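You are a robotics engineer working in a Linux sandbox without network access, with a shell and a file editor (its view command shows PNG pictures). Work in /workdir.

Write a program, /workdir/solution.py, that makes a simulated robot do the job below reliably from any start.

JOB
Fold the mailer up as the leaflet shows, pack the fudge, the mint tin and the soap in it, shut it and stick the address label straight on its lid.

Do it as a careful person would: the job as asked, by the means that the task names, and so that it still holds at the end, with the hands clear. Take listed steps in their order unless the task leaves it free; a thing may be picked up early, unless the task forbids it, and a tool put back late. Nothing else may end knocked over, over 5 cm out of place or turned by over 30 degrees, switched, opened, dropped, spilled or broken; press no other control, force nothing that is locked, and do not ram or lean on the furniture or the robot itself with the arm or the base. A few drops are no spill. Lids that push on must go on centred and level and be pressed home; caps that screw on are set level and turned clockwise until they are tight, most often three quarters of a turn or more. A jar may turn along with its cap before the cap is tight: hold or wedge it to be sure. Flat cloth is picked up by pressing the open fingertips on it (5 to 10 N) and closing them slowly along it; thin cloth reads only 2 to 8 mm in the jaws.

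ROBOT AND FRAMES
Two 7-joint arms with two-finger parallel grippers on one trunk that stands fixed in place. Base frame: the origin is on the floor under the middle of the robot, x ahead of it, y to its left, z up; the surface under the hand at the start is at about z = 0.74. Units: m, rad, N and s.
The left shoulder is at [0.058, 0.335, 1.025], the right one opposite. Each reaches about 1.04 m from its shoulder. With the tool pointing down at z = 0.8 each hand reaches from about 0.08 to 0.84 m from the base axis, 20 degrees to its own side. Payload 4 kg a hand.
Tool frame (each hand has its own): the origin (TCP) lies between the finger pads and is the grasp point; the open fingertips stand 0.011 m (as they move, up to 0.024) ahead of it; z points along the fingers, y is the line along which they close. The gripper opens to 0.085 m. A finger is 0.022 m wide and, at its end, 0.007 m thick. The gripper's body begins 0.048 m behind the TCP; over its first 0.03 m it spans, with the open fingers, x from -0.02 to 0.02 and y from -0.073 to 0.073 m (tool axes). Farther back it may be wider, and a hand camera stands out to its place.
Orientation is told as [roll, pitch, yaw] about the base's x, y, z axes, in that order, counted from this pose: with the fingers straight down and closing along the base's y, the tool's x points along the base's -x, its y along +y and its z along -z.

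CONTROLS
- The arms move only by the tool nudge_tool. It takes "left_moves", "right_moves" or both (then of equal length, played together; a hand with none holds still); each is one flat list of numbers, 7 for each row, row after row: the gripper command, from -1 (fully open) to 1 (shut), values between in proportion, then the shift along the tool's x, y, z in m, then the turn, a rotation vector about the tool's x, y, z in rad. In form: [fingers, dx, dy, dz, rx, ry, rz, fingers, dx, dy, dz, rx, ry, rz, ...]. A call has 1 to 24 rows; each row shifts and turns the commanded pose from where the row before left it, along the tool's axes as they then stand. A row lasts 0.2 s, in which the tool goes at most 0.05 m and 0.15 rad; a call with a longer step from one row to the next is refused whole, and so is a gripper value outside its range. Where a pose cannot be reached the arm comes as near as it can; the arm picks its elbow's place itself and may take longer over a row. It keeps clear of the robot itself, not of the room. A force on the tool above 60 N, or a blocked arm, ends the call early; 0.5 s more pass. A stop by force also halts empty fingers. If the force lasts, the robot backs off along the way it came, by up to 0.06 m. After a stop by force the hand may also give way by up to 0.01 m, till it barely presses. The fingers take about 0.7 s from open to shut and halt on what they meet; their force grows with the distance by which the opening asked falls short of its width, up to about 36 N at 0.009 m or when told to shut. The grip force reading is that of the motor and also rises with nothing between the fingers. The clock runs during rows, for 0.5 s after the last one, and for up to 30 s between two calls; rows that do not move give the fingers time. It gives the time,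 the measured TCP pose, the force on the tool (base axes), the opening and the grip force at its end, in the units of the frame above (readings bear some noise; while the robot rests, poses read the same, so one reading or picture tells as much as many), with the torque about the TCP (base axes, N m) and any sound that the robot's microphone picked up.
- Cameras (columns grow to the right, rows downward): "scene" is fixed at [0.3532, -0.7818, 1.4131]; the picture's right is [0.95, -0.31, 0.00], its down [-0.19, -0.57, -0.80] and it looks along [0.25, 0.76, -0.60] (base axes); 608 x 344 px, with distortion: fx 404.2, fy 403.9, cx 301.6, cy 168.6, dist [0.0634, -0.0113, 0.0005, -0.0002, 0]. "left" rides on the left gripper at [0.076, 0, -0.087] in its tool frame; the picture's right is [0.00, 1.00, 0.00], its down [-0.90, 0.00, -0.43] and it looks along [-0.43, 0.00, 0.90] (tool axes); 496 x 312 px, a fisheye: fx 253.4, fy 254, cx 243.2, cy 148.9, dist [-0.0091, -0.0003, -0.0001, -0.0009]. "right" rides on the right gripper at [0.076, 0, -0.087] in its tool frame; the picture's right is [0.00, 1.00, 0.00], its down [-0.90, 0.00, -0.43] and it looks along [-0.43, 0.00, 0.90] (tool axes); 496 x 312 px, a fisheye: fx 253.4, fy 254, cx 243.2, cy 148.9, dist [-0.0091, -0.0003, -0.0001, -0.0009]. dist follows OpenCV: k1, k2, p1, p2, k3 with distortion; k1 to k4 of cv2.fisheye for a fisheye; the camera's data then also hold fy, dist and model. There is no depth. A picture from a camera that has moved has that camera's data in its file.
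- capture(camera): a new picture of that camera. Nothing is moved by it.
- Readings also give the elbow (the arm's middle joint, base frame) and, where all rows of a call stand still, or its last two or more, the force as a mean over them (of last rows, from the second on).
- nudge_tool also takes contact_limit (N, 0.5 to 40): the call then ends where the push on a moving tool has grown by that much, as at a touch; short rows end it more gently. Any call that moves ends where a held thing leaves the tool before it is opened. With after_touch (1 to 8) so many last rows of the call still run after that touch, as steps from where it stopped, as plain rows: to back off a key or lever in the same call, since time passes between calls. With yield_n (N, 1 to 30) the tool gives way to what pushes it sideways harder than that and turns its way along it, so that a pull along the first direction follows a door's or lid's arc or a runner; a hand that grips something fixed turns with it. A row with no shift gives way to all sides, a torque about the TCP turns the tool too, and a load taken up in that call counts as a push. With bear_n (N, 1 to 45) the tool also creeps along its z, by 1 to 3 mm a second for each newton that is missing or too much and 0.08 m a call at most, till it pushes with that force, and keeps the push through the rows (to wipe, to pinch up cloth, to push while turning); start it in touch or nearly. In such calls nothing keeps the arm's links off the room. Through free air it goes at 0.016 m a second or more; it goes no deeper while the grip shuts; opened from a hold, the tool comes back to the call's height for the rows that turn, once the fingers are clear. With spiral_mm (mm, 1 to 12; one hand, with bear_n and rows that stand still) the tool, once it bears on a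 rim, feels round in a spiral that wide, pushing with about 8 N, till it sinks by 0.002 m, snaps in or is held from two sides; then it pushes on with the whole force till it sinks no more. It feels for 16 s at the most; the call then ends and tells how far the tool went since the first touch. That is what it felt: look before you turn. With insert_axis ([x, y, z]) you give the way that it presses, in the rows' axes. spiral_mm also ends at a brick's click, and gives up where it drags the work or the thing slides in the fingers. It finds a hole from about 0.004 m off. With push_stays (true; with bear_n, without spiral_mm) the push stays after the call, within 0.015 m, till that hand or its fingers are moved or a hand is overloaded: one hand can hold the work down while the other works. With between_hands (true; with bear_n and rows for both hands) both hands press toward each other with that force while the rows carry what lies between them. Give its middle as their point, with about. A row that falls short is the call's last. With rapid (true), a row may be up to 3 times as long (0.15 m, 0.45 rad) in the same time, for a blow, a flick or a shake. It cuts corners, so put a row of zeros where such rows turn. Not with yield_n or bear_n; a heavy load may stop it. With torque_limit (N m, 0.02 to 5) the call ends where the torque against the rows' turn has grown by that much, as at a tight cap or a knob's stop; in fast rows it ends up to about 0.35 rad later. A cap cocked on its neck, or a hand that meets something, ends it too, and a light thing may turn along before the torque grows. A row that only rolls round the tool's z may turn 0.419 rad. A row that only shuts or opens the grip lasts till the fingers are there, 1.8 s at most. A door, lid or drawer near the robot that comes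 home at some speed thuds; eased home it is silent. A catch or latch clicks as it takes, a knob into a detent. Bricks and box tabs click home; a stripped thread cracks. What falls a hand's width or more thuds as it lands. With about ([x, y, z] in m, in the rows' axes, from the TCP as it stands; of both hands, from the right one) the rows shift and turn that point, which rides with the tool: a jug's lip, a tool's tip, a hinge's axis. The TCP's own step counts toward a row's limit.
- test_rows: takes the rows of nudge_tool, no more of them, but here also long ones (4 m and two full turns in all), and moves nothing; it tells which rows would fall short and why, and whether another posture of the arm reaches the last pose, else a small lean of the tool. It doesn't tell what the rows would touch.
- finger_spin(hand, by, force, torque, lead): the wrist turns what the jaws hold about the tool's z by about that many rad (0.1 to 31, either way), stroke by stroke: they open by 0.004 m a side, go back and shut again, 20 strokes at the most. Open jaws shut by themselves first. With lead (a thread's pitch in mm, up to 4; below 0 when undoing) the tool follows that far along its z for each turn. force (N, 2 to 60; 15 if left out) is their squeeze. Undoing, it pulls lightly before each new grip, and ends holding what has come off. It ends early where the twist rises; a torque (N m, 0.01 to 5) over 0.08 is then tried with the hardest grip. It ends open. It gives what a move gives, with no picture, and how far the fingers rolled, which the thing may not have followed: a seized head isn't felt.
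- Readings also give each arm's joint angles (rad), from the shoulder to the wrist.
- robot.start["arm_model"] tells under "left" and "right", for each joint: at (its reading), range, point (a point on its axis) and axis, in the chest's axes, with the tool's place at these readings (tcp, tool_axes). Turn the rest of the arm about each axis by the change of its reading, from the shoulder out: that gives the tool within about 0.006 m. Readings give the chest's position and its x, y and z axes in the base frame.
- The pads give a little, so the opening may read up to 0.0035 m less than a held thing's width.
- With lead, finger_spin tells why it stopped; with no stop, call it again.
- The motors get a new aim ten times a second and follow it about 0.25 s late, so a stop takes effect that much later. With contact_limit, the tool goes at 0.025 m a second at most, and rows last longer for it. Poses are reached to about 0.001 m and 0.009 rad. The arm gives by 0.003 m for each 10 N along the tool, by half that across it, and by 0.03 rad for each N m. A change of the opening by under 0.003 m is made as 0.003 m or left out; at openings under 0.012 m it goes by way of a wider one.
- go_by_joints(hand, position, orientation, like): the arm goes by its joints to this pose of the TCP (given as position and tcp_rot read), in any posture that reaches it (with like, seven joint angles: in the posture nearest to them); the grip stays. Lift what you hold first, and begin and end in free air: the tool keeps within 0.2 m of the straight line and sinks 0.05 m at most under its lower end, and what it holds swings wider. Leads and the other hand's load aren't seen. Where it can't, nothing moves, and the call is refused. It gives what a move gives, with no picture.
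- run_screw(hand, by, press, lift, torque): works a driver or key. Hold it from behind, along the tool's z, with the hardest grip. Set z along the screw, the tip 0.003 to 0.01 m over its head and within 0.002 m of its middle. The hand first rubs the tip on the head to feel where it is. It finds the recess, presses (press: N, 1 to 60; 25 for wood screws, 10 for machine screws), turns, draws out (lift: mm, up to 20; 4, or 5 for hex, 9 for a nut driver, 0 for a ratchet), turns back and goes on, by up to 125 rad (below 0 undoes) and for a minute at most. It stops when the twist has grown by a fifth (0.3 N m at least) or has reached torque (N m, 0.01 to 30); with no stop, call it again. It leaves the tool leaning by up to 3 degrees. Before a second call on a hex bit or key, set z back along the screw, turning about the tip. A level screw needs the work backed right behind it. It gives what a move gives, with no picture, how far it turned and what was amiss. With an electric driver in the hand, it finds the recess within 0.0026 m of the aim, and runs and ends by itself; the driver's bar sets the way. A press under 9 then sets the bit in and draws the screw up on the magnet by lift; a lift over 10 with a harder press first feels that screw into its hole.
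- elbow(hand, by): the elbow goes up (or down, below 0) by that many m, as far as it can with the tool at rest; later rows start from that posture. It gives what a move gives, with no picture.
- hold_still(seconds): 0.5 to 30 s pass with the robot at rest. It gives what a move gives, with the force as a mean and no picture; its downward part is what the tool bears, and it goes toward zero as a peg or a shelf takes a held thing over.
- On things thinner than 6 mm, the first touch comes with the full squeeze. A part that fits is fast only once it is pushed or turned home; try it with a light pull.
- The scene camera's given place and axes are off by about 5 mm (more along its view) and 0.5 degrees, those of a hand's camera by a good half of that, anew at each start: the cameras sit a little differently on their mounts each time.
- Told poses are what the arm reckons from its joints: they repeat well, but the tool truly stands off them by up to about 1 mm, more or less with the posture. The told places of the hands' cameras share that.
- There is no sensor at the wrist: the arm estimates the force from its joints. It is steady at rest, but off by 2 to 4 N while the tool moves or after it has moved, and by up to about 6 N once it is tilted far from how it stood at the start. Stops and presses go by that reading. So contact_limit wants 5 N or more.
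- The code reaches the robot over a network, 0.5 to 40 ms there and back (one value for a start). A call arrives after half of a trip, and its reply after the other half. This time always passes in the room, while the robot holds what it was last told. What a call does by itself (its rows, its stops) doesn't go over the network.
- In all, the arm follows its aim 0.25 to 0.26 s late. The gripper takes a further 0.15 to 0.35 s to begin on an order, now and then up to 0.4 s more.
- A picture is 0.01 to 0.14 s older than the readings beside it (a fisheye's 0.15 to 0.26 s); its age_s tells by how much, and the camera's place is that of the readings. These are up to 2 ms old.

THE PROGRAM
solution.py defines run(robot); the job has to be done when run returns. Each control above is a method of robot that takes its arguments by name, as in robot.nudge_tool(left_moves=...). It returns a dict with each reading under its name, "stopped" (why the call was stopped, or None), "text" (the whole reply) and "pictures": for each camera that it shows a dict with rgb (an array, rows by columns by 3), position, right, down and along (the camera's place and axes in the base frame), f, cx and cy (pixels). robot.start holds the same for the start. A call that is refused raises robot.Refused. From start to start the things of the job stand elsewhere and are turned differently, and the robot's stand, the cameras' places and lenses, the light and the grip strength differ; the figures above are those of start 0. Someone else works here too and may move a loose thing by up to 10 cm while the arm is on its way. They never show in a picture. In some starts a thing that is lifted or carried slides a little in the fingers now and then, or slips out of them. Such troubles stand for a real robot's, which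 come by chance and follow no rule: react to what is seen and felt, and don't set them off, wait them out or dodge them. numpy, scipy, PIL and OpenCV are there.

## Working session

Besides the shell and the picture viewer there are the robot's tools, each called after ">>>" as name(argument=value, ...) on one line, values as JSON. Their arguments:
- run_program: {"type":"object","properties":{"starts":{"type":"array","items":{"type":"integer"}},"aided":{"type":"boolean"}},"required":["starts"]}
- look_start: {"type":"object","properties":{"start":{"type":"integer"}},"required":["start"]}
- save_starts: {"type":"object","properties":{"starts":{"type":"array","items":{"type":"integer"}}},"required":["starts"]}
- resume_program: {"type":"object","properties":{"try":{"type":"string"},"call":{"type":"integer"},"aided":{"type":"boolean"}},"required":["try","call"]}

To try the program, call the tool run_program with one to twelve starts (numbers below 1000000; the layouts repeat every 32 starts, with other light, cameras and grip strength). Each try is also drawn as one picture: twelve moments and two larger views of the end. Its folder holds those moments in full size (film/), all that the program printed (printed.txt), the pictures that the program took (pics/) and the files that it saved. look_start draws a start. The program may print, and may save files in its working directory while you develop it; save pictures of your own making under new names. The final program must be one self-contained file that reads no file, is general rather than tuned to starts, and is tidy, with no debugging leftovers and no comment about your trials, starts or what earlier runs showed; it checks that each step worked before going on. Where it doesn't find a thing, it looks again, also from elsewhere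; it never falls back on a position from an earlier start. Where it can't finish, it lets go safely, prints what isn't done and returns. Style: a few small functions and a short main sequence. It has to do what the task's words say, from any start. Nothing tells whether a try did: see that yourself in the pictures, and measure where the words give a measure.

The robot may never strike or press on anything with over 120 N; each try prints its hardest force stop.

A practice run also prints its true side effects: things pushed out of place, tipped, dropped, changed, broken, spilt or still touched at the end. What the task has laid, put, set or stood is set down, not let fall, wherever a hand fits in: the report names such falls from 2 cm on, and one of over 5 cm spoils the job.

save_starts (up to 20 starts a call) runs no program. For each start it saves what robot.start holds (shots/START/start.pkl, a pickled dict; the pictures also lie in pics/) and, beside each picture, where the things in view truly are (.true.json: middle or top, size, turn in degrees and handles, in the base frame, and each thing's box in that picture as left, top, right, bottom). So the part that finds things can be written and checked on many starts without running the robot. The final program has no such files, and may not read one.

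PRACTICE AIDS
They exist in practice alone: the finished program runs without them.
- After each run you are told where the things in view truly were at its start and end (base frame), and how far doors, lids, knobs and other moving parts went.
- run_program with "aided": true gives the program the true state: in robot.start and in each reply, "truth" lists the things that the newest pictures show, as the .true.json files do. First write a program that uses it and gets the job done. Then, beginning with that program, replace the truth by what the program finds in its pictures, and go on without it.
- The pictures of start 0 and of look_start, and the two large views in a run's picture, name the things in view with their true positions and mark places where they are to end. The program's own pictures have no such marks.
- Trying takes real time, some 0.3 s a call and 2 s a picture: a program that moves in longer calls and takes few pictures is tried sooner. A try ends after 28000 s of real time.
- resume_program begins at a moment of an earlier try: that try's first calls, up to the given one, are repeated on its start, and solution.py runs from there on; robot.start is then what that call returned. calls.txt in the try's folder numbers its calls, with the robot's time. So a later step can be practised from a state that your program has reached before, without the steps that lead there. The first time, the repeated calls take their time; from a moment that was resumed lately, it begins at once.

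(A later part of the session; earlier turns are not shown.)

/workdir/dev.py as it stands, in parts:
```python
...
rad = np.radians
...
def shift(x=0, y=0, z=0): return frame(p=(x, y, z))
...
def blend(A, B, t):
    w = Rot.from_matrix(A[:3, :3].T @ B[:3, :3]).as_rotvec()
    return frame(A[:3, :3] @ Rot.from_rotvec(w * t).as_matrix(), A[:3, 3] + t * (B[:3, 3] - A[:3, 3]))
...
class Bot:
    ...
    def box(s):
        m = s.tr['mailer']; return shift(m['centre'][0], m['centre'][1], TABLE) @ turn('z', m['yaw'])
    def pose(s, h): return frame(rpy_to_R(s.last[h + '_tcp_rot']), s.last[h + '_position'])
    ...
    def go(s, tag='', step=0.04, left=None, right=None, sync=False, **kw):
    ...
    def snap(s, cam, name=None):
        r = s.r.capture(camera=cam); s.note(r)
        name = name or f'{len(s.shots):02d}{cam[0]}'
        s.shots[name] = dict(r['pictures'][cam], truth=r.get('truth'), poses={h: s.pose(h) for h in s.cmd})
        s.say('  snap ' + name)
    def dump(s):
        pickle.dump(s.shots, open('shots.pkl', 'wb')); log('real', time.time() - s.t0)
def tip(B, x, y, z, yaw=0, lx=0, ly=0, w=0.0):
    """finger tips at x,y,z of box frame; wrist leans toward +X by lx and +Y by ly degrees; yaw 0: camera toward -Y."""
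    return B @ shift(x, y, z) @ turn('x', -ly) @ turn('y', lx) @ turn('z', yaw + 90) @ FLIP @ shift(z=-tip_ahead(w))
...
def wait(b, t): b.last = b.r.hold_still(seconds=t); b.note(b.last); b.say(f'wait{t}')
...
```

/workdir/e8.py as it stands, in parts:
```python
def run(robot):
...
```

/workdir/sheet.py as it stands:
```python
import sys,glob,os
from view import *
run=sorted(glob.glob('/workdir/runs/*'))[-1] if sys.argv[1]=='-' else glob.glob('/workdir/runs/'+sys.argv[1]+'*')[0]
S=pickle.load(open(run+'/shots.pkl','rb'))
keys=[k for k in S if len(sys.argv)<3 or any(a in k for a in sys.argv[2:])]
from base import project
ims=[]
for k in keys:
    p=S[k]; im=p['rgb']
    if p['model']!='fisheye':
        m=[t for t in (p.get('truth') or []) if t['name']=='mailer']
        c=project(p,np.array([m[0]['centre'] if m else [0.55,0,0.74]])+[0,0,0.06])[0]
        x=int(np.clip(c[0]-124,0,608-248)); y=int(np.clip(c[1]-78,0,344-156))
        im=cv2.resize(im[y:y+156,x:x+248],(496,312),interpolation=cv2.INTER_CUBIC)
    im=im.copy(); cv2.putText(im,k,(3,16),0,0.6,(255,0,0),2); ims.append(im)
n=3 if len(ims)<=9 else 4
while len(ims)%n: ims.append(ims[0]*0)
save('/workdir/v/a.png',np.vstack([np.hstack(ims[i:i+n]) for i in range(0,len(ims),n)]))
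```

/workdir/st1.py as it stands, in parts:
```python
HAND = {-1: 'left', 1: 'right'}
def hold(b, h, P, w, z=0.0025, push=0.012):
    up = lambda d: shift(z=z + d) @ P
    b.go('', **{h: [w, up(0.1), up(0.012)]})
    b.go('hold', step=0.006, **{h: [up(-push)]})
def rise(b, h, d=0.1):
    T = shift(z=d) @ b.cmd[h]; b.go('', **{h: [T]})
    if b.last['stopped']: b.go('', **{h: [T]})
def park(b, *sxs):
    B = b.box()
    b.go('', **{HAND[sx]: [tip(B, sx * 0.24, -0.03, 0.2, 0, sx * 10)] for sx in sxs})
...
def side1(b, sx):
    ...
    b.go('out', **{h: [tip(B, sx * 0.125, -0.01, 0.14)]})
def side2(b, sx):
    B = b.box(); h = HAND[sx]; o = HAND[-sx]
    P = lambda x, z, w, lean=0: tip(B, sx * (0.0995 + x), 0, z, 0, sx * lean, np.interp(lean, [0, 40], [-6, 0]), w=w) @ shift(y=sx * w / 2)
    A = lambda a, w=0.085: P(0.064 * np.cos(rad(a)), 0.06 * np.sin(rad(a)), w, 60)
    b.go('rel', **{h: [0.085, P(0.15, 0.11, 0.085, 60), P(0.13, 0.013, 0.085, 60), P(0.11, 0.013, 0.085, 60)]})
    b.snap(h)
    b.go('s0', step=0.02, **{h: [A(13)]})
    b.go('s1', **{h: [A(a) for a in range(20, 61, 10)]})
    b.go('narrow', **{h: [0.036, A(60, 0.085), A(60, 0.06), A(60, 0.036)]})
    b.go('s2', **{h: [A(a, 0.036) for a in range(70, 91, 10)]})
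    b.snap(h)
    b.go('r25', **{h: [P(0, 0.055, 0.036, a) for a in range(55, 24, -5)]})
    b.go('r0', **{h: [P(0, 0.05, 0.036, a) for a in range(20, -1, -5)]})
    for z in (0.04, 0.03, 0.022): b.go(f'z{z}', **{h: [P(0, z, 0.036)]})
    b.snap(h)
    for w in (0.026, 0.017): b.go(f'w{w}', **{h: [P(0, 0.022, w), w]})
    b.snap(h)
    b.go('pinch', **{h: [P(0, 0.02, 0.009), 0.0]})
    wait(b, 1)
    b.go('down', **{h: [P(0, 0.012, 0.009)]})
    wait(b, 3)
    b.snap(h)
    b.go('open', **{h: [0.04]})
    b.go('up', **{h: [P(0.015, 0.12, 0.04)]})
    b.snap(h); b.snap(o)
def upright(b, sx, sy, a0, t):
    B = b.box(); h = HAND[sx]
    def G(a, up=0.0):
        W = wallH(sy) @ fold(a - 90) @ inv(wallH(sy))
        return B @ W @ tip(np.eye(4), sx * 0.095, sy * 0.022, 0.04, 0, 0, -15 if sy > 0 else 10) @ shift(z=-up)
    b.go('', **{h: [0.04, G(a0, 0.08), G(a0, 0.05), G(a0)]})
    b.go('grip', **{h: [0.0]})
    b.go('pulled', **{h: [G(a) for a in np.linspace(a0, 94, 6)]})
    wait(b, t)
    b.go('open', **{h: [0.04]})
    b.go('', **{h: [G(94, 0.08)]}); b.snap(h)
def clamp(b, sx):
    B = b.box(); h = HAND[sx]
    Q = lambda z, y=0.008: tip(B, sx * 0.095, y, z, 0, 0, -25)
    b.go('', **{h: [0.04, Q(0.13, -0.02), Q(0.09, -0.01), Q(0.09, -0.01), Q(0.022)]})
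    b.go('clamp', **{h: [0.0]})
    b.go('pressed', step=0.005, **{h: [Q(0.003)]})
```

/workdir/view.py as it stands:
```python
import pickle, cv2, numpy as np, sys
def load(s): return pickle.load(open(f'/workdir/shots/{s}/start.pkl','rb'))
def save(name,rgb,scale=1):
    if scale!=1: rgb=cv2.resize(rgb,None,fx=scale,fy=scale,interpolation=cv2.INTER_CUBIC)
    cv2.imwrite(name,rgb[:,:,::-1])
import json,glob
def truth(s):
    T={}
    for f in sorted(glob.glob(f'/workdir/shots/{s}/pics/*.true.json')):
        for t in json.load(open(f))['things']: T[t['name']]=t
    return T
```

View /workdir/runs/037_start15/film.png

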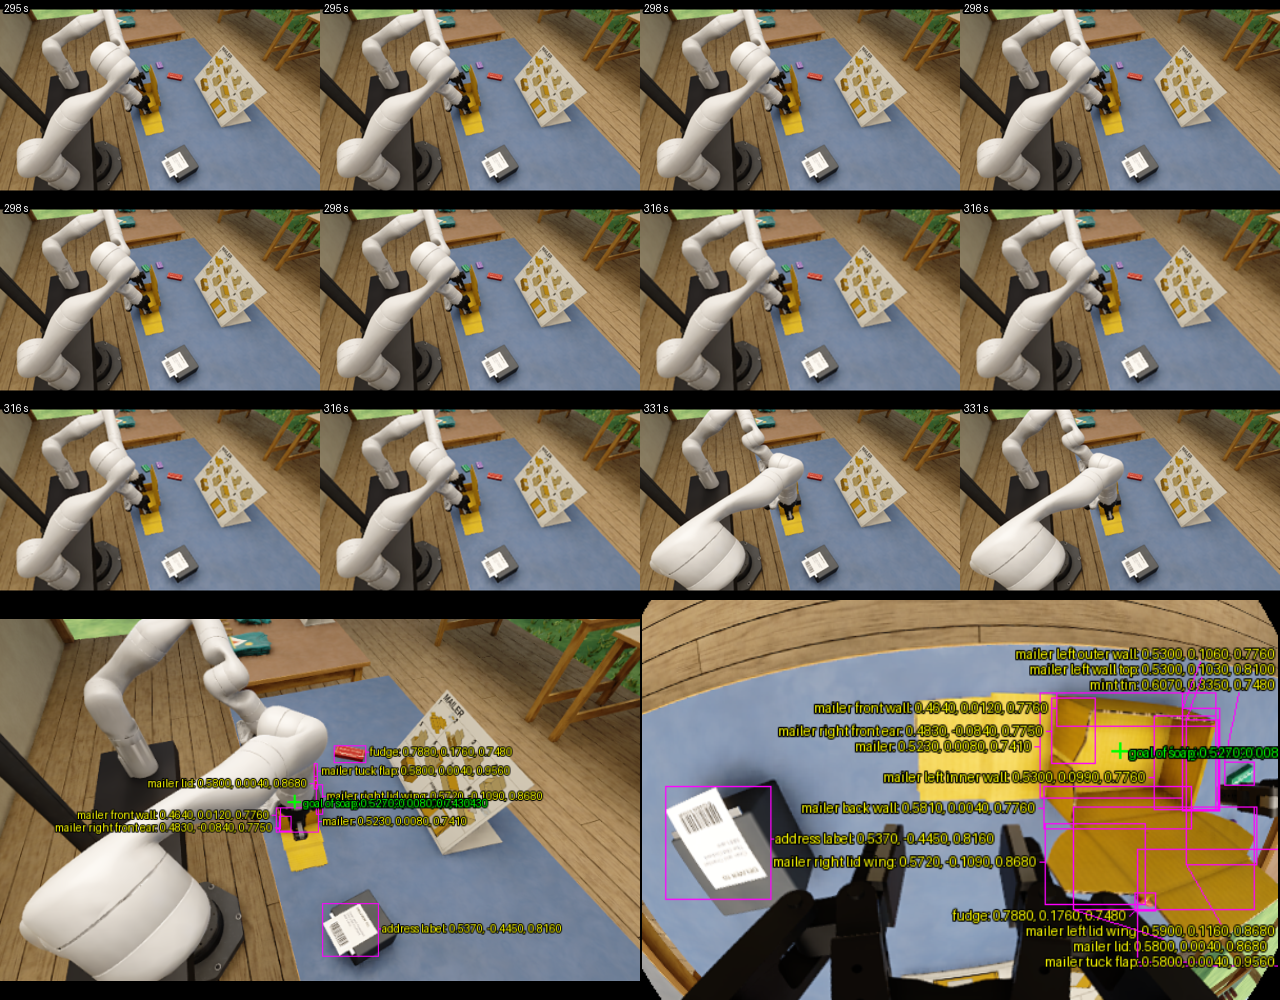

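```bash
cd /workdir && python3 sheet.py 037; grep -n "def run" -A25 runs/02[0-9]_start15/solution.py | grep -n "hold(" | head -20
```

```text
9:runs/021_start15/solution.py-247-    hold(b, HAND[-sx], tip(B, sx * 0.01, -0.005, 0, -sx * 25, -sx * 20, -8), 0.0, z=0.007, push=0.015)
40:runs/024_start15/solution.py-268-    hold(b, 'right', tip(B, 0.125, 0, 0, 0, 30), 0.0, z=0.0065, push=0.015)
48:runs/025_start15/solution.py-268-    hold(b, 'right', tip(B, 0.125, 0, 0, 0, 30), 0.0, z=0.0065, push=0.015)
56:runs/026_start15/solution.py-268-    hold(b, 'right', tip(B, 0.012, -0.005, 0, 30, 16, -8), 0.0, z=0.006, push=0.015)
78:runs/028_start15/solution.py-282-    hold(b, 'right', tip(B, 0.018, -0.005, 0, 30, 16, -8), 0.0, z=0.006, push=0.015)
89:runs/029_start15/solution.py-285-    hold(b, 'right', tip(B, 0.018, -0.005, 0, 30, 16, -8), 0.0, z=0.006, push=0.015)
```

View /workdir/v/a.png

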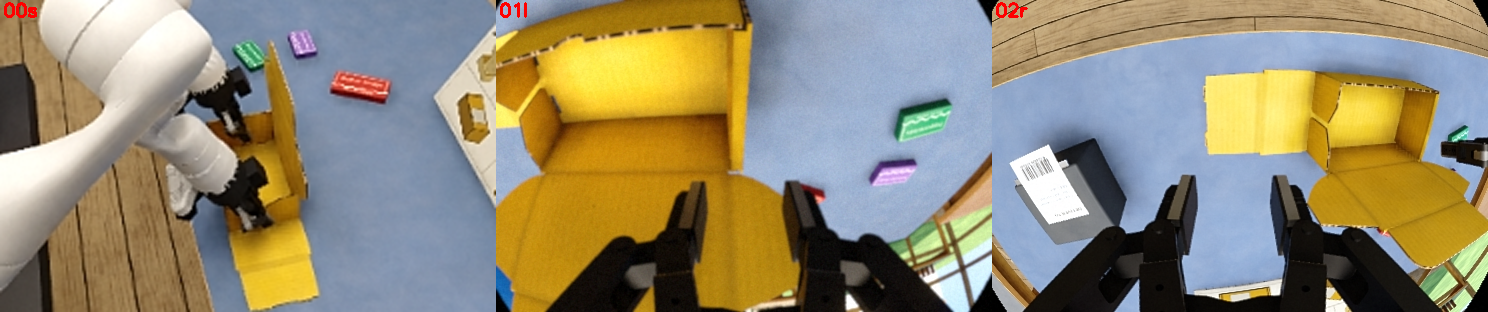

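```bash
cd /workdir && for r in 029 030 031 032 033 034 035 036; do echo "== $r"; sed -n '/^def run/,$p' runs/${r}_start15/solution.py; head -3 runs/${r}_start15/calls.txt | cut -c1-100 | head -0; done | cut -c1-220
```

```text
== 029
def run(robot):
    b = Bot(robot)
    upright(b, -1, -1, 72, 1)
    upright(b, -1, 1, 67, 1)
    park(b, -1)
    B = b.box()
    hold(b, 'right', tip(B, 0.018, -0.005, 0, 30, 16, -8), 0.0, z=0.006, push=0.015)
    side1(b, -1)
    side2(b, -1)
    b.dump()
== 030
def run(robot):
    b = Bot(robot); sx = -1
    B = b.box(); h = HAND[sx]; o = HAND[-sx]
    b.cmd[o] = shift(z=-0.0139) @ b.cmd[o]; b.w[h] = 0.036
    P = lambda x, z, w, lean=0: tip(B, sx * (0.0995 + x), np.interp(z, [0.02, 0.05], [0.012, 0]), z, 0, sx * lean, np.interp(lean, [0, 60], [-20, 0]), w=w) @ shift(y=sx * w / 2)
    b.go('r0', **{h: [P(0, np.interp(a, [0, 60], [0.05, 0.06]), 0.036, a) for a in range(55, -1, -5)]})
    b.go('z40', **{h: [P(0, 0.04, 0.036)]})
    rise(b, o, 0.03); b.go('', **{o: [b.cmd[o] @ shift(z=-0.08)]}); park(b, -sx)
    b.go('z22', **{h: [P(0, 0.022, 0.036)]})
    b.go('pinch', **{h: [0.0] + [P(0, 0.022, w) for w in (0.036, 0.03, 0.023, 0.016, 0.009)]})
    wait(b, 2); b.snap(o)
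    b.go('loose', **{h: [0.013]})
    for z in (0.016, 0.012, 0.008, 0.004, 0.0, -0.004, -0.008, -0.012):
        b.go(f'z{z}', **{h: [P(0.002, z, 0.013)]})
        if b.last[h + '_ft_force'][2] > 40: break
    b.snap(h); b.snap(o)
    b.go('pinch', **{h: [0.0]})
    wait(b, 3)
    b.go('open', **{h: [0.04]})
    b.go('up', **{h: [P(0.015, 0.12, 0.04)]})
    b.snap(h); b.snap(o)
    b.dump()
== 031
def run(robot):
    b = Bot(robot); sx = -1
    B = b.box(); h = HAND[sx]; o = HAND[-sx]
    b.w[h] = 0.013
    Q = lambda z, w: tip(B, 0.086, 0, z + 0.011, -90, 75, 0, w=w)
    b.go('', right=[0.072, Q(0.13, 0.072) @ shift(z=-0.05), Q(0.085, 0.072) @ shift(z=-0.05), Q(0.085, 0.072)])
    b.go('on', right=[Q(0.0645, 0.072)], step=0.005)
    b.snap(o)
    b.go('pull', right=[0.062, Q(0.063, 0.062), 0.052, Q(0.061, 0.052), 0.046])
    b.snap(o)
    P = b.cmd[h]
    for z in (0.008, 0.012, 0.016, 0.02, 0.024, 0.028):
        b.go(f'z{z}', **{h: [shift(z=-z) @ P]})
        if b.last[h + '_ft_force'][2] > 40: break
    b.snap(h); b.snap(o)
    b.go('pinch', **{h: [0.0]})
    wait(b, 3)
    b.go('open', **{h: [0.04]})
    b.go('up', **{h: [shift(z=0.1) @ P]})
    b.snap(h); b.snap(o)
    b.dump()
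== 032
def run(robot):
    b = Bot(robot); sx = -1
    B = b.box(); h = HAND[sx]; o = HAND[-sx]
    b.go('', left=[0.025])
    clamp(b, 1)
    b.snap(o); b.snap('scene')
    b.go('pinch', left=[0.0]); wait(b, 1)
    b.go('loose', left=[0.013])
    P = b.cmd[h]
    for z in (0.008, 0.012, 0.016, 0.02, 0.024, 0.028):
        b.go(f'z{z}', **{h: [shift(z=-z) @ P]})
        if b.last[h + '_ft_force'][2] > 40: break
    b.snap(h); b.snap(o)
    b.go('pinch', **{h: [0.0]})
    wait(b, 3)
    b.go('open', **{h: [0.04]})
    b.go('up', **{h: [shift(z=0.1) @ P]})
    b.snap(h); b.snap(o)
    b.dump()
== 033
def run(robot):
    b = Bot(robot); sx = -1
    B = b.box(); h = HAND[sx]; o = HAND[-sx]
    P = lambda z: tip(B, sx * 0.093, 0, z, 0, 0, -12)
    b.go('', left=[0.0, P(0.11), P(0.085)])
    for z in (0.076, 0.072, 0.068, 0.064, 0.06, 0.056, 0.052, 0.048):
        b.go(f'z{z}', **{h: [P(z)]})
        if b.last[h + '_ft_force'][2] > 40: break
    log(b.last['text']); log(list(b.last))
    b.go('up', **{h: [P(0.12)]})
    b.go('open', right=[0.04]); rise(b, 'right'); park(b, 1)
    b.snap(h); b.snap(o); wait(b, 10)
    b.dump()
== 034
def run(robot):
    b = Bot(robot); sx = -1
    b.snap('left')
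    B = b.box(); h = HAND[sx]; o = HAND[-sx]
    P = lambda x, z, w, lean=0: tip(B, sx * (0.0995 + x), 0.012, z, 0, sx * lean, -20, w=w) @ shift(y=sx * w / 2)
    b.go('w', left=[0.03, P(0.006, 0.02, 0.03, -5)])
    for z in (0.012, 0.008, 0.004, 0.0, -0.004, -0.008, -0.012):
        b.go(f'z{z}', **{h: [P(0.006, z, 0.03, -5)]})
        if b.last[h + '_ft_force'][2] > 36: break
    wait(b, 5)
    for w in (0.024, 0.018, 0.013, 0.0):
        b.go(f'w{w}', **{h: [w, P(0.005, 0.004, max(w, 0.013), -5)]}); wait(b, 1)
    b.go('open', **{h: [0.04]})
    b.go('up', **{h: [P(0.015, 0.12, 0.04)]})
    b.go('open', right=[0.04]); rise(b, 'right'); park(b, 1)
    b.snap(h); b.snap(o); wait(b, 5)
    b.dump()
== 035
def run(robot):
    b = Bot(robot); sx = -1
    h = HAND[sx]; o = HAND[-sx]
    b.snap('scene')
    b.go('more', step=0.005, right=[shift(z=-0.018) @ b.cmd[o]]); wait(b, 1); b.snap('scene')
    b.go('ease', step=0.005, right=[shift(z=0.003) @ b.pose(o)]); b.snap('scene')
    B = b.box()
    P = lambda x, z, w, lean=0: tip(B, sx * (0.0995 + x), 0.012, z, 0, sx * lean, -20, w=w) @ shift(y=sx * w / 2)
    b.go('w', left=[0.013, P(0.002, 0.02, 0.013)])
    for z in (0.012, 0.008, 0.004, 0.0, -0.004, -0.008, -0.012, -0.016, -0.02):
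        b.go(f'z{z}', **{h: [P(0.002, z, 0.013)]})
        if b.last[h + '_ft_force'][2] > 46: break
    wait(b, 3); b.snap('scene')
    b.go('pinch', **{h: [0.0]}); wait(b, 1)
    b.go('open', **{h: [0.04]})
    b.go('up', **{h: [P(0.015, 0.12, 0.04)]})
    b.go('open', right=[0.04]); rise(b, 'right'); park(b, 1)
    b.snap(h); b.snap(o); wait(b, 5)
    b.dump()
== 036
def run(robot):
    b = Bot(robot); sx = -1
    h = HAND[sx]; o = HAND[-sx]
    b.snap('scene'); b.w[h] = 0.013
    B = b.box()
    P = lambda x, z, w, lean=-8: tip(B, sx * x, 0.012, z, 0, sx * lean, -22, w=w) @ shift(y=-sx * w / 2)
    b.go('w', left=[P(0.092, 0.016, 0.013)])
    b.go('w', left=[P(0.095, 0.016, 0.013)])
    for z in (0.012, 0.008, 0.004, 0.0, -0.004, -0.008, -0.012, -0.016, -0.02):
        b.go(f'z{z}', **{h: [P(0.095, z, 0.013)]})
        if b.last[h + '_ft_force'][2] > 46: break
    wait(b, 3); b.snap('scene')
    b.go('up', **{h: [P(0.09, 0.02, 0.013)]})
    b.go('open', **{h: [0.04]})
    b.go('up', **{h: [P(0.075, 0.12, 0.04)]})
    b.go('open', right=[0.04]); rise(b, 'right'); park(b, 1)
    b.snap(h); b.snap(o); wait(b, 5)
    b.dump()
```

```bash
cd /workdir && for r in 029 030 031; do echo "== $r"; cut -c1-150 runs/${r}_start15/log.txt; done
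```

```text
== 029
grip t202 l:e-1.1,1.1,-1.2 F-1,0,-1 w3 | (0.516, 0.003, -94.0, 0) B=67 F=72 Lbe=89 Lfe=90 Rfe=93
pulled t204 l:e-0.8,1.0,0.2 F-1,2,5 w3 | (0.518, 0.002, -94.0, 0) F=92
wait1 t206
open t207 l:e-1.0,0.7,-1.2 F-0,0,1 w40 F=82
  snap 00l t208
grip t211 l:e-0.9,0.8,-0.8 F-0,0,0 w3
pulled t213 l:e-0.3,1.3,1.1 F2,0,4 w3 | (0.517, 0.002, -93.0, 0) B=92
wait1 t214
open t216 l:e-0.1,1.0,1.0 F2,-1,-1 w40 B=83 Rbe=88
  snap 01l t217
hold t223 r:e0.0,-0.8,13.6 F-4,-6,23 w0
lifted t230 l:e-1.1,0.0,6.6 F-3,4,9 w0 Li=88 Lt=1
off t231 l:e-1.0,0.3,0.6 F0,-2,-2 w0 Li=41
up t236 l:e-0.5,1.0,0.5 F-0,2,-1 w0 Li=80 Lo=4 Lt=8
over t238 l:e-0.9,0.4,1.8 F-0,2,4 w0 Li=155 Lo=-0 Lt=12
wait8 t246
back t248 l:e-0.2,-0.2,0.7 F-0,1,-1 w0 Li=92 Lt=1
pre t251 l:e-1.0,-0.1,0.7 F-1,0,-1 w50
grip t252 l:e-0.5,0.3,0.4 F0,0,-0 w3 Li=90
o48 t255 l:e-0.6,0.9,-0.1 F-0,3,-2 w3 Li=63 Lo=47 Lt=0
open t256 l:e-0.6,-0.1,0.5 F-2,2,-2 w45 Li=82 Lo=19 Lt=1
out t257 l:e-0.5,-0.4,0.2 F-1,-0,-2 w45
rel t261 l:e-1.2,0.1,0.8 F1,4,-1 w85
  snap 02l t261
s0 t262 l:e-1.2,-0.3,0.5 F-0,3,-1 w85 Li=91
s1 t264 l:e-1.0,0.7,0.7 F2,4,-4 w85 Lo=57
narrow t266 l:e-1.0,0.9,-0.2 F-1,2,-2 w36
s2 t267 l:e-1.3,0.5,0.4 F-0,5,-3 w36 Lo=88
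  snap 03l t267
r25 t270 l:e-0.7,0.2,-0.3 F1,3,-1 w36 Li=101 Lo=90
r0 t271 l:e-0.9,0.2,-0.5 F0,4,-0 w37 Lbe=91 Li=126 Lt=4
z0.04 t272 l:e-0.9,0.3,-0.2 F-0,2,4 w37 Li=133
z0.03 t272 l:e-1.1,0.1,0.8 F0,1,4 w37 Li=135 Lt=9
z0.022 t274 l:e-1.0,-0.0,0.9 F-0,0,2 w38 Li=132 Lt=16
  snap 04l t274 Lt=15
w0.026 t275 l:e-2.8,-1.4,-5.5 F0,-5,-1 w40 | (0.518, 0.006, -93.0, 0) Li=134
w0.017 t277 l:e-3.1,-2.0,-7.0 F-0,-6,-4 w36 | (0.518, 0.009, -92.0, 0) Li=133 Lt=19
  snap 05l t277
pinch t278 l:e-2.7,-2.0,-7.7 F-0,-8,-4 w30 | (0.518, 0.01, -92.0, 1) Li=131 Lt=29
wait1 t280 | (0.52, 0.008, -93.0, 2) Li=124 Lo=90 Lt=54 Ro=2
down t281 l:e0.4,4.8,-3.8 F0,7,-0 w9 | (0.52, 0.007, -93.0, 0) Li=121 Lt=59 Ro=1
wait3 t284 | (0.519, 0.006, -93.0, 0)
  snap 06l t284
open t286 l:e-0.1,4.4,-3.6 F-2,0,0 w40 Lbe=90 Lfe=90 Lt=44
up t287 l:e-1.0,-0.4,-0.4 F0,-0,-2 w40 Lfe=86 Li=85 Lt=28
  snap 07l t287
  snap 08r t287
real 114.85909628868103
== 030
r0 t270 l:e0.8,0.2,0.4 F-1,2,3 w37 | (0.517, 0.002, -93.0, 0) B=83 F=82 Lbe=90 Lfe=90 Li=128 Lo=90 Lt=4 Rbe=88 Rfe=93
z40 t270 l:e0.1,0.3,0.2 F-2,2,3 w37 Li=135
z22 t277 l:e0.5,-0.1,1.5 F-0,1,6 w37 | (0.519, 0.002, -94.0, 0) Li=132 Lt=19
pinch t280 l:e0.0,-0.0,-1.0 F-2,-3,-1 w9 | (0.519, 0.001, -93.0, 1) Li=122 Lt=58
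wait2 t282 | (0.52, 0.001, -93.0, 1) Li=120 Lt=59
  snap 00r t282
loose t283 l:e0.3,0.1,-0.8 F-1,-0,0 w14 | (0.52, 0.004, -93.0, 0) Lt=54
z0.016 t285 l:e0.4,0.1,-0.8 F1,-2,1 w14 | (0.52, 0.004, -94.0, 0) Li=124 Lt=51
z0.012 t286 l:e0.2,-0.3,-0.5 F-2,1,2 w13 | (0.52, 0.003, -93.0, 0) Li=121 Lt=55
z0.008 t287 l:e0.6,-0.5,2.6 F-3,1,7 w13
z0.004 t288 l:e0.7,-0.6,6.2 F-4,2,14 w13 Li=120 Lt=57
z0.0 t289 l:e0.7,-0.7,9.5 F-3,2,19 w13 Li=115 Lt=62
z-0.004 t289 l:e0.8,-0.8,13.1 F-5,4,27 w13 Li=112 Lt=65
z-0.008 t290 l:e0.8,-0.9,16.8 F-6,6,35 w13 Li=110 Lt=67
   >> stopped in row 1 (left hand): the held thing left the tool; the commanded pose is now the measured one
z-0.012 t292 l:e1.1,0.8,22.0 F-1,1,5 w14 | (0.521, 0.005, -94.0, 0) Li=117 Lt=58
  snap 01l t292
  snap 02r t292
pinch t294 l:e0.9,-0.4,0.2 F-2,0,4 w10 | (0.522, 0.002, -94.0, 0) Li=120 Lt=60
wait3 t297 | (0.522, 0.002, -93.0, 0)
open t299 l:e0.8,-0.7,0.8 F0,0,2 w40 | (0.522, 0.001, -93.0, 0) Li=115 Lt=51
up t300 l:e-0.6,-0.6,-2.3 F-0,-1,-0 w40 | (0.521, 0.008, -93.0, 0) B=82 Lbe=87 Lfe=86 Li=82 Lo=52 Lt=31
  snap 03l t300
  snap 04r t300
real 42.93586182594299
== 031
on t291 r:e0.7,-0.4,3.7 F1,-2,8 w73 | (0.52, 0.004, -93.0, 0) Lbe=90 Lfe=90 Li=120 Lo=90 Lt=54 Rbe=88 Rfe=93
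  snap 00r t291
pull t294 r:e0.1,-0.5,1.8 F2,-2,4 w46 Rbe=83 Rfe=85
  snap 01r t294
z0.008 t296 l:e0.6,0.1,0.6 F0,-2,2 w14
z0.012 t297 l:e0.0,1.3,1.5 F-1,1,3 w10 | (0.52, 0.003, -93.0, 0) Li=122 Lt=57
   >> stopped in row 1 (left hand): the held thing left the tool; the commanded pose is now the measured one
z0.016 t298 l:e-0.5,0.0,5.3 F0,1,3 w13 Li=121 Lt=55
z0.02 t299 l:e-0.1,-0.3,8.4 F-3,3,18 w13 Li=116 Lt=60
z0.024 t299 l:e0.0,-0.6,11.8 F-6,5,26 w13 Li=112 Lt=65
z0.028 t300 l:e0.1,-0.7,15.5 F-6,6,31 w13 Li=109 Lt=67
  snap 02l t300
  snap 03r t300
pinch t302 l:e0.3,0.6,15.4 F-8,4,30 w10 | (0.52, 0.003, -94.0, 0) Li=112 Lt=68
wait3 t305 | (0.52, 0.002, -94.0, 0) Li=110 Lt=70
open t307 l:e1.5,0.2,16.7 F-2,0,5 w40 | (0.521, 0.002, -94.0, 0) Li=107 Lt=59
up t308 l:e-0.4,-0.6,0.2 F-1,-2,-1 w40 | (0.52, 0.004, -94.0, 0) Lbe=87 Lfe=86 Li=81 Lt=33 Rbe=82 Rfe=84
  snap 04l t308
  snap 05r t308
real 33.58966875076294
```

```bash
cd /workdir && python3 - <<'E'
s=open('st1.py').read()
i=s.index('def side2'); j=s.index('def upright')
new='''def side2(b, sx, clamped):
    B = b.box(); h = HAND[sx]; o = HAND[-sx]
    P = lambda x, z, w, lean=0: tip(B, sx * (0.0995 + x), np.interp(z, [0.02, 0.05], [0.012, 0]) * (lean < 1), z, 0, sx * lean, np.interp(lean, [0, 60], [-20, 0]), w=w) @ shift(y=sx * w / 2)
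    A = lambda a, w=0.085: P(0.064 * np.cos(rad(a)), 0.06 * np.sin(rad(a)), w, 60)
    b.go('rel', **{h: [0.085, P(0.15, 0.11, 0.085, 60), P(0.13, 0.013, 0.085, 60), P(0.11, 0.013, 0.085, 60)]})
    b.go('s0', step=0.02, **{h: [A(13)]})
    b.go('s1', **{h: [A(a) for a in range(20, 61, 10)]})
    b.go('narrow', **{h: [0.036, A(60, 0.085), A(60, 0.06), A(60, 0.036)]})
    b.go('s2', **{h: [A(a, 0.036) for a in range(70, 91, 10)]})
    b.go('r0', **{h: [P(0, np.interp(a, [0, 60], [0.05, 0.06]), 0.036, a) for a in range(55, -1, -5)]})
    b.go('z40', **{h: [P(0, 0.04, 0.036)]})
    rise(b, o, 0.03); b.go('', **{o: [b.cmd[o] @ shift(z=-0.08)]})
    b.go('z22', **{h: [P(0, 0.022, 0.036)]})
    if clamped:
        clamp(b, -sx)
    else: park(b, -sx)
    Q = lambda x, z, w=0.0165: tip(B, sx * x, 0.012, z, 0, sx * -4, -24, w=w) @ shift(y=-sx * w / 2)
    b.go('pinch', **{h: [0.0165] + [blend(P(0, 0.022, 0.036), Q(0.087, 0.02), t) for t in np.linspace(0, 1, 6)]})
    wait(b, 1)
    b.go('w', **{h: [Q(0.094, 0.02)]})
    for z in (0.012, 0.008, 0.004, 0.0, -0.004, -0.008, -0.012):
        b.go(f'z{z}', **{h: [Q(0.094, z)]})
        if b.last[h + '_ft_force'][2] > 44: break
    b.snap(o)
    b.go('up', **{h: [Q(0.091, 0.02)]})
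    b.go('open', **{h: [0.04]})
    b.go('up', **{h: [Q(0.075, 0.12, 0.04)]})
    if clamped: b.go('open', **{o: [0.04]}); rise(b, o)
    park(b, -1, 1)
    b.snap(h); b.snap(o)
def side(b, sx, clamped):
    hold(b, HAND[-sx], tip(b.box(), -sx * 0.018, -0.005, 0, -sx * 30, -sx * 16, -8), 0.0, z=0.006, push=0.015)
    side1(b, sx); side2(b, sx, clamped)
'''
open('st1.py','w').write(s[:i]+new+s[j:])
open('e8.py','w').write('''def run(robot):
    b = Bot(robot); b.snap('right')
    side(b, 1, False)
    b.dump()
''')
E
./mk st1.py e8.py; python3 mock.py 0.523 0.008 -94
```

```text
'rel' side2:247 side:275 run:295  LOW right 10 link
's0' side2:248 side:275 run:295  LOW right 10 link
'r0' side2:252 side:275 run:295  HANDS 10 link-link
'z40' side2:253 side:275 run:295  HANDS 5 link-link
'' rise:156 side2:254 side:275 run:295  HANDS 1 link-link
'' side2:254 side:275 run:295  HANDS 8 link-link
time 61.80000000000019
```

>>> resume_program(try="037_start15", call=163, aided=true)

```text
start 15: the program ran to its end; ended at 406 s after 46 calls; force stops 0; side effects: none; picture: runs/038_start15/film.png
truly, at the start (base frame, m): mailer middle [0.496, 0.001, 0.741], turned -93.0 degrees; fudge middle [0.788, 0.176, 0.748], turned -34.0 degrees; mailer inside top [0.5, 0.0, 0.743], turned -93.0 degrees; mint tin middle [0.607, 0.335, 0.748], turned -76.0 degrees; soap middle [0.72, 0.339, 0.748], turned -93.0 degrees; address label middle [0.537, -0.445, 0.816], turned -80.0 degrees; mailer left inner wall middle [0.507, 0.209, 0.741], turned to 0.0 degrees (shut 90.0, open 0.0); mailer left wall top middle [0.505, 0.171, 0.741], turned to 0.0 degrees (shut 90.0, open 0.0); mailer left outer wall middle [0.503, 0.133, 0.741], turned to -0.0 degrees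 (shut 90.0, open 0.0); mailer left back ear middle [0.594, 0.117, 0.741], turned to 0.0 degrees (shut 90.0, open 0.0); mailer left front ear middle [0.41, 0.126, 0.741], turned to -0.0 degrees (shut 90.0, open 0.0); mailer right front ear middle [0.398, -0.116, 0.741], turned to -0.0 degrees (shut 90.0, open 0.0); mailer right outer wall middle [0.49, -0.132, 0.741], turned to -0.0 degrees (shut 90.0, open 0.0); mailer right wall top middle [0.488, -0.17, 0.741], turned to 0.0 degrees (shut 90.0, open 0.0); mailer right inner wall middle [0.486, -0.207, 0.741], turned to 0.0 degrees (shut 90.0, open 0.0); mailer left lid wing middle [0.687, 0.104, 0.741], turned to 0.0 degrees (shut 90.0, open 0.0)
truly, at the end (base frame, m): mailer middle [0.527, 0.005, 0.741], turned -95.0 degrees; fudge middle [0.788, 0.176, 0.748], turned -34.0 degrees; mailer inside top [0.531, 0.005, 0.743], turned -95.0 degrees; mint tin middle [0.607, 0.335, 0.748], turned -76.0 degrees; soap middle [0.72, 0.339, 0.748], turned -93.0 degrees; address label middle [0.537, -0.445, 0.816], turned -80.0 degrees; mailer left lid wing middle [0.596, 0.112, 0.868], turned to -1.4 degrees (shut 90.0, open 0.0); mailer right lid wing middle [0.574, -0.113, 0.868], turned to 0.0 degrees (shut 90.0, open 0.0); mailer right wall top middle [0.513, -0.137, 0.799], turned to 28.3 degrees (shut 90.0, open 0.0); mailer left wall top middle [0.536, 0.1, 0.81], turned to 92.1 degrees (shut 90.0, open 0.0); mailer right inner wall middle [0.517, -0.104, 0.809], turned to 89.2 degrees (shut 90.0, open 0.0); mailer left outer wall middle [0.536, 0.103, 0.776], turned to 89.6 degrees (shut 90.0, open 0.0); mailer right outer wall middle [0.516, -0.114, 0.769], turned to 51.2 degrees (shut 90.0, open 0.0); mailer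 left inner wall middle [0.536, 0.096, 0.776], turned to 87.3 degrees (shut 90.0, open 0.0); mailer right front ear middle [0.486, -0.087, 0.775], turned to 89.7 degrees (shut 90.0, open 0.0); mailer tuck flap middle [0.584, 0.0, 0.956], turned to -0.0 degrees (shut 90.0, open 0.0)
truly, parts that move: mailer left inner wall turns from 90 (shut) to 0 (open) degrees: 0 at the start, 0 to 123.7 on the way, 87.3 at the end; mailer left wall top turns from 90 (shut) to 0 (open) degrees: 0 at the start, 0 to 94.1 on the way, 92.1 at the end; mailer left outer wall turns from 90 (shut) to 0 (open) degrees: -0 at the start, -0 to 90.5 on the way, 89.6 at the end; mailer left back ear turns from 90 (shut) to 0 (open) degrees: 0 at the start, 0 to 0 on the way, 0 at the end; mailer left front ear turns from 90 (shut) to 0 (open) degrees: -0 at the start, -0 to 90.1 on the way, 89.5 at the end; mailer right front ear turns from 90 (shut) to 0 (open) degrees: -0 at the start, -0 to 91.6 on the way, 89.7 at the end; mailer right outer wall turns from 90 (shut) to 0 (open) degrees: -0 at the start, -0 to 90.5 on the way, 51.2 at the end; mailer right wall top turns from 90 (shut) to 0 (open) degrees: 0 at the start, 0 to 59.2 on the way, 28.3 at the end
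```

```bash
cd /workdir && ./lg; python3 sheet.py -
```

```text
  snap 00r t331 | (0.523, 0.008, -94.0, 0) B=91 F=90 Lfe=90 Li=87 Lo=90 Lt=92 Lw=-2
hold t337 l:e1.0,-2.0,13.5 F-4,0,22 w0 Rbe=88 Rfe=90
lifted t343 r:e-0.0,-0.9,3.6 F-1,-3,6 w0 | (0.523, 0.009, -94.0, 0) Ri=82 Rt=6
off t344 r:e-0.4,-0.6,-0.3 F-1,1,-1 w0 Ri=39 Rt=2
up t348 r:e0.0,-0.6,1.4 F-0,-1,-1 w0 Ri=78 Ro=5 Rt=10
over t350 r:e0.3,0.4,2.1 F1,0,5 w0 Ri=155 Ro=-0 Rt=13
wait8 t358
back t360 r:e-0.5,-0.0,0.8 F0,-0,-1 w0 Ri=92 Rt=3
pre t363 r:e-0.6,-0.2,0.4 F-0,-1,0 w50
grip t364 r:e-0.2,-0.0,0.9 F-0,-1,-1 w3 Ri=89 Rt=2
o48 t367 r:e0.1,-0.9,-0.1 F-0,-4,-2 w3 Ri=62 Ro=47
open t368 r:e-0.0,-0.1,0.7 F-0,-1,0 w45 Ri=81
out t370 r:e0.2,-0.2,0.5 F-0,0,-0 w45
rel t374 r:e0.6,-1.3,0.6 F2,-2,0 w85 Ro=19 Rt=3
s0 t375 r:e0.7,-1.0,0.5 F1,-2,0 w85 Ri=93 Ro=20
s1 t377 r:e1.2,-1.3,1.1 F2,-4,-1 w85 Ro=57
narrow t379 r:e0.8,-1.4,1.0 F1,-1,1 w36
s2 t380 r:e0.3,-0.5,0.2 F2,-4,2 w36 Rbe=90 Ro=89
r0 t383 r:e0.6,-1.0,1.7 F-0,-2,1 w36 Ri=126 Rt=5
z40 t384 r:e0.1,-0.2,0.6 F-3,-2,2 w36 Ri=134
z22 t387 r:e0.8,0.0,0.8 F-1,0,3 w36 | (0.525, 0.01, -94.0, 0) Ri=141 Ro=90 Rt=10
pinch t392 r:e1.1,-0.7,0.9 F-2,1,0 w18 | (0.528, 0.005, -96.0, 0) Ri=127 Rt=44
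wait1 t394 | (0.529, 0.005, -96.0, 0) Rt=45
w t394 r:e-0.2,-0.2,0.6 F-1,1,2 w18 | (0.527, -0.001, -96.0, 0) Ri=126 Rt=46
z0.012 t395 r:e0.6,-0.8,4.8 F-2,-2,8 w18 Rt=47
z0.008 t396 r:e1.0,-0.7,4.9 F-4,-3,10 w18 | (0.528, -0.001, -96.0, 0) Ri=125 Rt=49
z0.004 t397 r:e1.0,-0.7,8.6 F-4,-3,16 w18
z0.0 t397 r:e1.0,-0.7,12.2 F-5,-4,24 w18 Ri=124 Rt=50
z-0.004 t398 r:e1.0,-0.6,15.9 F-7,-6,32 w18 Ri=122 Rt=52
z-0.008 t399 r:e1.0,-0.6,19.6 F-8,-7,37 w18 Ri=119 Rt=55
z-0.012 t400 r:e0.9,-0.6,23.1 F-9,-8,45 w19 Ri=115 Rt=59
  snap 01l t400
up t402 r:e0.5,0.3,0.6 F-1,-1,0 w17 | (0.528, 0.001, -96.0, 1) Ri=127 Rt=45
open t402 r:e0.7,0.6,0.9 F-1,-0,-1 w40 | (0.527, -0.002, -96.0, 0) Ri=119 Ro=89 Rt=38
up t404 r:e0.3,0.1,0.9 F-1,0,-1 w40 | (0.528, -0.004, -95.0, 16) Rbe=88 Ri=89 Ro=69 Rt=28
  snap 02r t406 | (0.527, 0.005, -95.0, 0) Ro=51
  snap 03l t406
real 109.91759490966797
```

View /workdir/v/a.png

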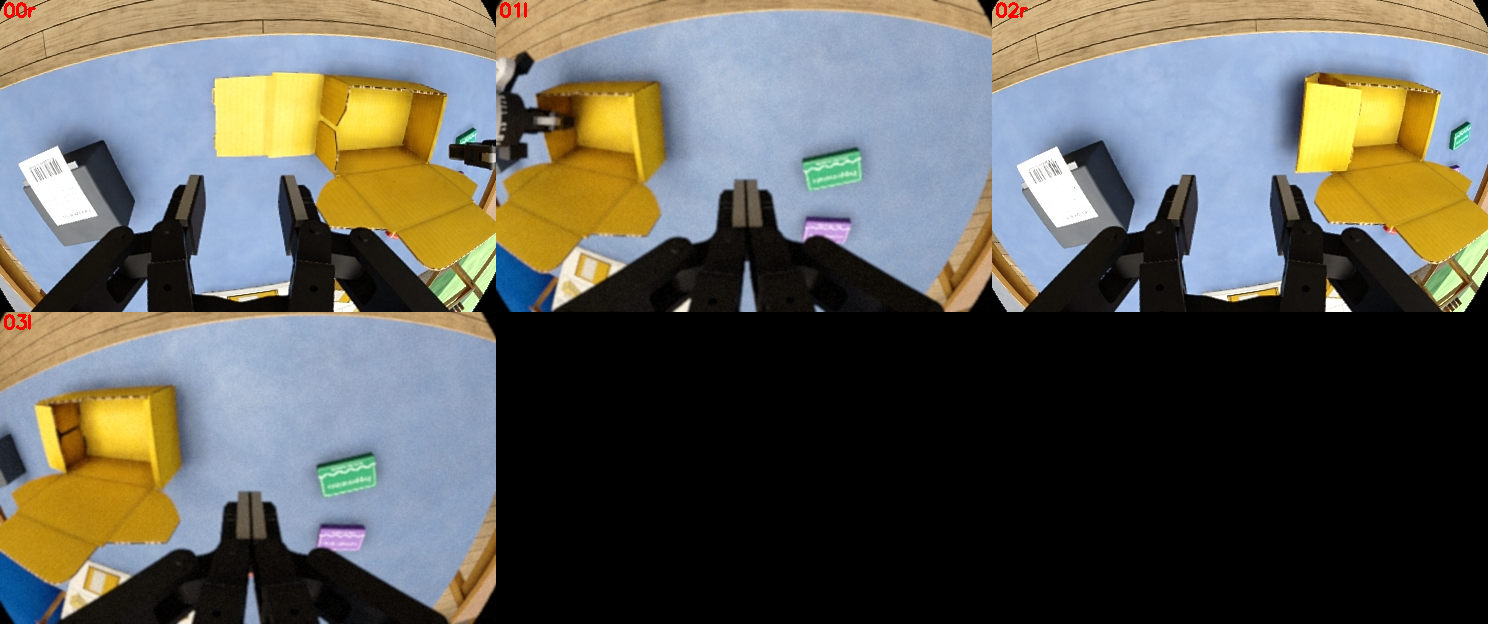

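```bash
cd /workdir && python3 - <<'E'
s=open('st1.py').read()
i=s.index("    rise(b, o, 0.03); b.go('', **{o: [b.cmd[o] @ shift(z=-0.08)]})"); j=s.index('def upright')
new='''    b.go('z22', **{h: [P(0, 0.022, 0.036)]})
    b.go('pinch', **{h: [0.0] + [P(0, 0.022, w) for w in (0.036, 0.03, 0.023, 0.016, 0.009)]})
    wait(b, 4)
    Q = lambda x, z, w=0.019: tip(B, sx * x, 0.012, z, 0, sx * -4, -24, w=w) @ shift(y=-sx * w / 2)
    b.go('w', **{h: [0.019, Q(0.092, 0.02)]})
    b.go('w', **{h: [0.019, Q(0.094, 0.02)]})
    for z in (0.012, 0.008, 0.004, 0.0, -0.004, -0.008, -0.012):
        b.go(f'z{z}', **{h: [Q(0.094, z)]})
        if b.last[h + '_ft_force'][2] > 44: break
    b.go('up', **{h: [Q(0.091, 0.02)]})
    b.go('open', **{h: [0.04]})
    b.go('up', **{h: [Q(0.075, 0.12, 0.04)]})
    b.go('open', **{o: [0.04]}); rise(b, o)
    park(b, -1, 1)
    b.snap(h); b.snap(o)
def side(b, sx, first):
    clamp(b, -sx, first); b.snap(HAND[sx])
    side1(b, sx); side2(b, sx)
'''
s=(s[:i]+new+s[j:]).replace('def side2(b, sx, clamped)','def side2(b, sx)')
i=s.index('def clamp')
s=s[:i]+'''def clamp(b, sx, first):
    B = b.box(); h = HAND[sx]
    Q = lambda z, y=0.008: tip(B, sx * 0.095, y, z, 0, 0, -25)
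    b.go('', **{h: [0.04, Q(0.13, -0.02), Q(0.09, -0.01), Q(0.09, -0.01), Q(0.022)]})
    b.go('clamp', **{h: [0.0]})
    if first:
        b.go('pressed', step=0.005, **{h: [Q(-0.012)]})
        b.go('ease', step=0.005, **{h: [shift(z=0.002) @ b.pose(h)]})
    else: b.go('pressed', step=0.005, **{h: [Q(0.018)]})
'''
open('st1.py','w').write(s)
E
./mk st1.py e8.py; python3 mock.py 0.523 0.008 -94
```

```text
'rel' side2:247 side:271 run:294  LOW right 10 link
's0' side2:248 side:271 run:294  LOW right 10 link
time 64.10000000000018
```

>>> resume_program(try="037_start15", call=163, aided=true)

```text
start 15: the program ran to its end; ended at 407 s after 47 calls; force stops 0; side effects: none; picture: runs/039_start15/film.png
truly, at the start (base frame, m): mailer middle [0.496, 0.001, 0.741], turned -93.0 degrees; fudge middle [0.788, 0.176, 0.748], turned -34.0 degrees; mailer inside top [0.5, 0.0, 0.743], turned -93.0 degrees; mint tin middle [0.607, 0.335, 0.748], turned -76.0 degrees; soap middle [0.72, 0.339, 0.748], turned -93.0 degrees; address label middle [0.537, -0.445, 0.816], turned -80.0 degrees; mailer left inner wall middle [0.507, 0.209, 0.741], turned to 0.0 degrees (shut 90.0, open 0.0); mailer left wall top middle [0.505, 0.171, 0.741], turned to 0.0 degrees (shut 90.0, open 0.0); mailer left outer wall middle [0.503, 0.133, 0.741], turned to -0.0 degrees (shut 90.0, open 0.0); mailer left back ear middle [0.594, 0.117, 0.741], turned to 0.0 degrees (shut 90.0, open 0.0); mailer left front ear middle [0.41, 0.126, 0.741], turned to -0.0 degrees (shut 90.0, open 0.0); mailer right front ear middle [0.398, -0.116, 0.741], turned to -0.0 degrees (shut 90.0, open 0.0); mailer right outer wall middle [0.49, -0.132, 0.741], turned to -0.0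 degrees (shut 90.0, open 0.0); mailer right wall top middle [0.488, -0.17, 0.741], turned to 0.0 degrees (shut 90.0, open 0.0); mailer right inner wall middle [0.486, -0.207, 0.741], turned to 0.0 degrees (shut 90.0, open 0.0); mailer left lid wing middle [0.687, 0.104, 0.741], turned to 0.0 degrees (shut 90.0, open 0.0)
truly, at the end (base frame, m): mailer middle [0.523, 0.008, 0.741], turned -94.0 degrees; fudge middle [0.788, 0.176, 0.748], turned -34.0 degrees; mailer inside top [0.527, 0.007, 0.743], turned -94.0 degrees; mint tin middle [0.607, 0.335, 0.748], turned -76.0 degrees; soap middle [0.72, 0.339, 0.748], turned -93.0 degrees; address label middle [0.537, -0.445, 0.816], turned -80.0 degrees; mailer right lid wing middle [0.571, -0.109, 0.868], turned to 0.0 degrees (shut 90.0, open 0.0); mailer left lid wing middle [0.589, 0.116, 0.868], turned to -1.4 degrees (shut 90.0, open 0.0); mailer right wall top middle [0.512, -0.134, 0.799], turned to 31.7 degrees (shut 90.0, open 0.0); mailer right inner wall middle [0.514, -0.101, 0.809], turned to 85.1 degrees (shut 90.0, open 0.0); mailer left wall top middle [0.53, 0.103, 0.81], turned to 90.6 degrees (shut 90.0, open 0.0); mailer right outer wall middle [0.513, -0.112, 0.769], turned to 51.6 degrees (shut 90.0, open 0.0); mailer left outer wall middle [0.53, 0.106, 0.776], turned to 89.6 degrees (shut 90.0, open 0.0); mailer right front ear middle [0.483, -0.085, 0.775], turned to 89.6 degrees (shut 90.0, open 0.0); mailer left inner wall middle [0.53, 0.099, 0.776], turned to 88.8 degrees (shut 90.0, open 0.0); mailer right back ear middle [0.547, -0.09, 0.774], turned to 88.5 degrees (shut 90.0, open 0.0)
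truly, parts that move: mailer left inner wall turns from 90 (shut) to 0 (open) degrees: 0 at the start, 0 to 88.8 on the way, 88.8 at the end; mailer left wall top turns from 90 (shut) to 0 (open) degrees: 0 at the start, 0 to 92.2 on the way, 90.6 at the end; mailer left outer wall turns from 90 (shut) to 0 (open) degrees: -0 at the start, -0 to 90.3 on the way, 89.6 at the end; mailer left back ear turns from 90 (shut) to 0 (open) degrees: 0 at the start, 0 to 0 on the way, 0 at the end; mailer left front ear turns from 90 (shut) to 0 (open) degrees: -0 at the start, -0 to -0 on the way, -0 at the end; mailer right front ear turns from 90 (shut) to 0 (open) degrees: -0 at the start, -0 to 90.2 on the way, 89.6 at the end; mailer right outer wall turns from 90 (shut) to 0 (open) degrees: -0 at the start, -0 to 90.5 on the way, 51.6 at the end; mailer right wall top turns from 90 (shut) to 0 (open) degrees: 0 at the start, 0 to 69.4 on the way, 31.7 at the end
```

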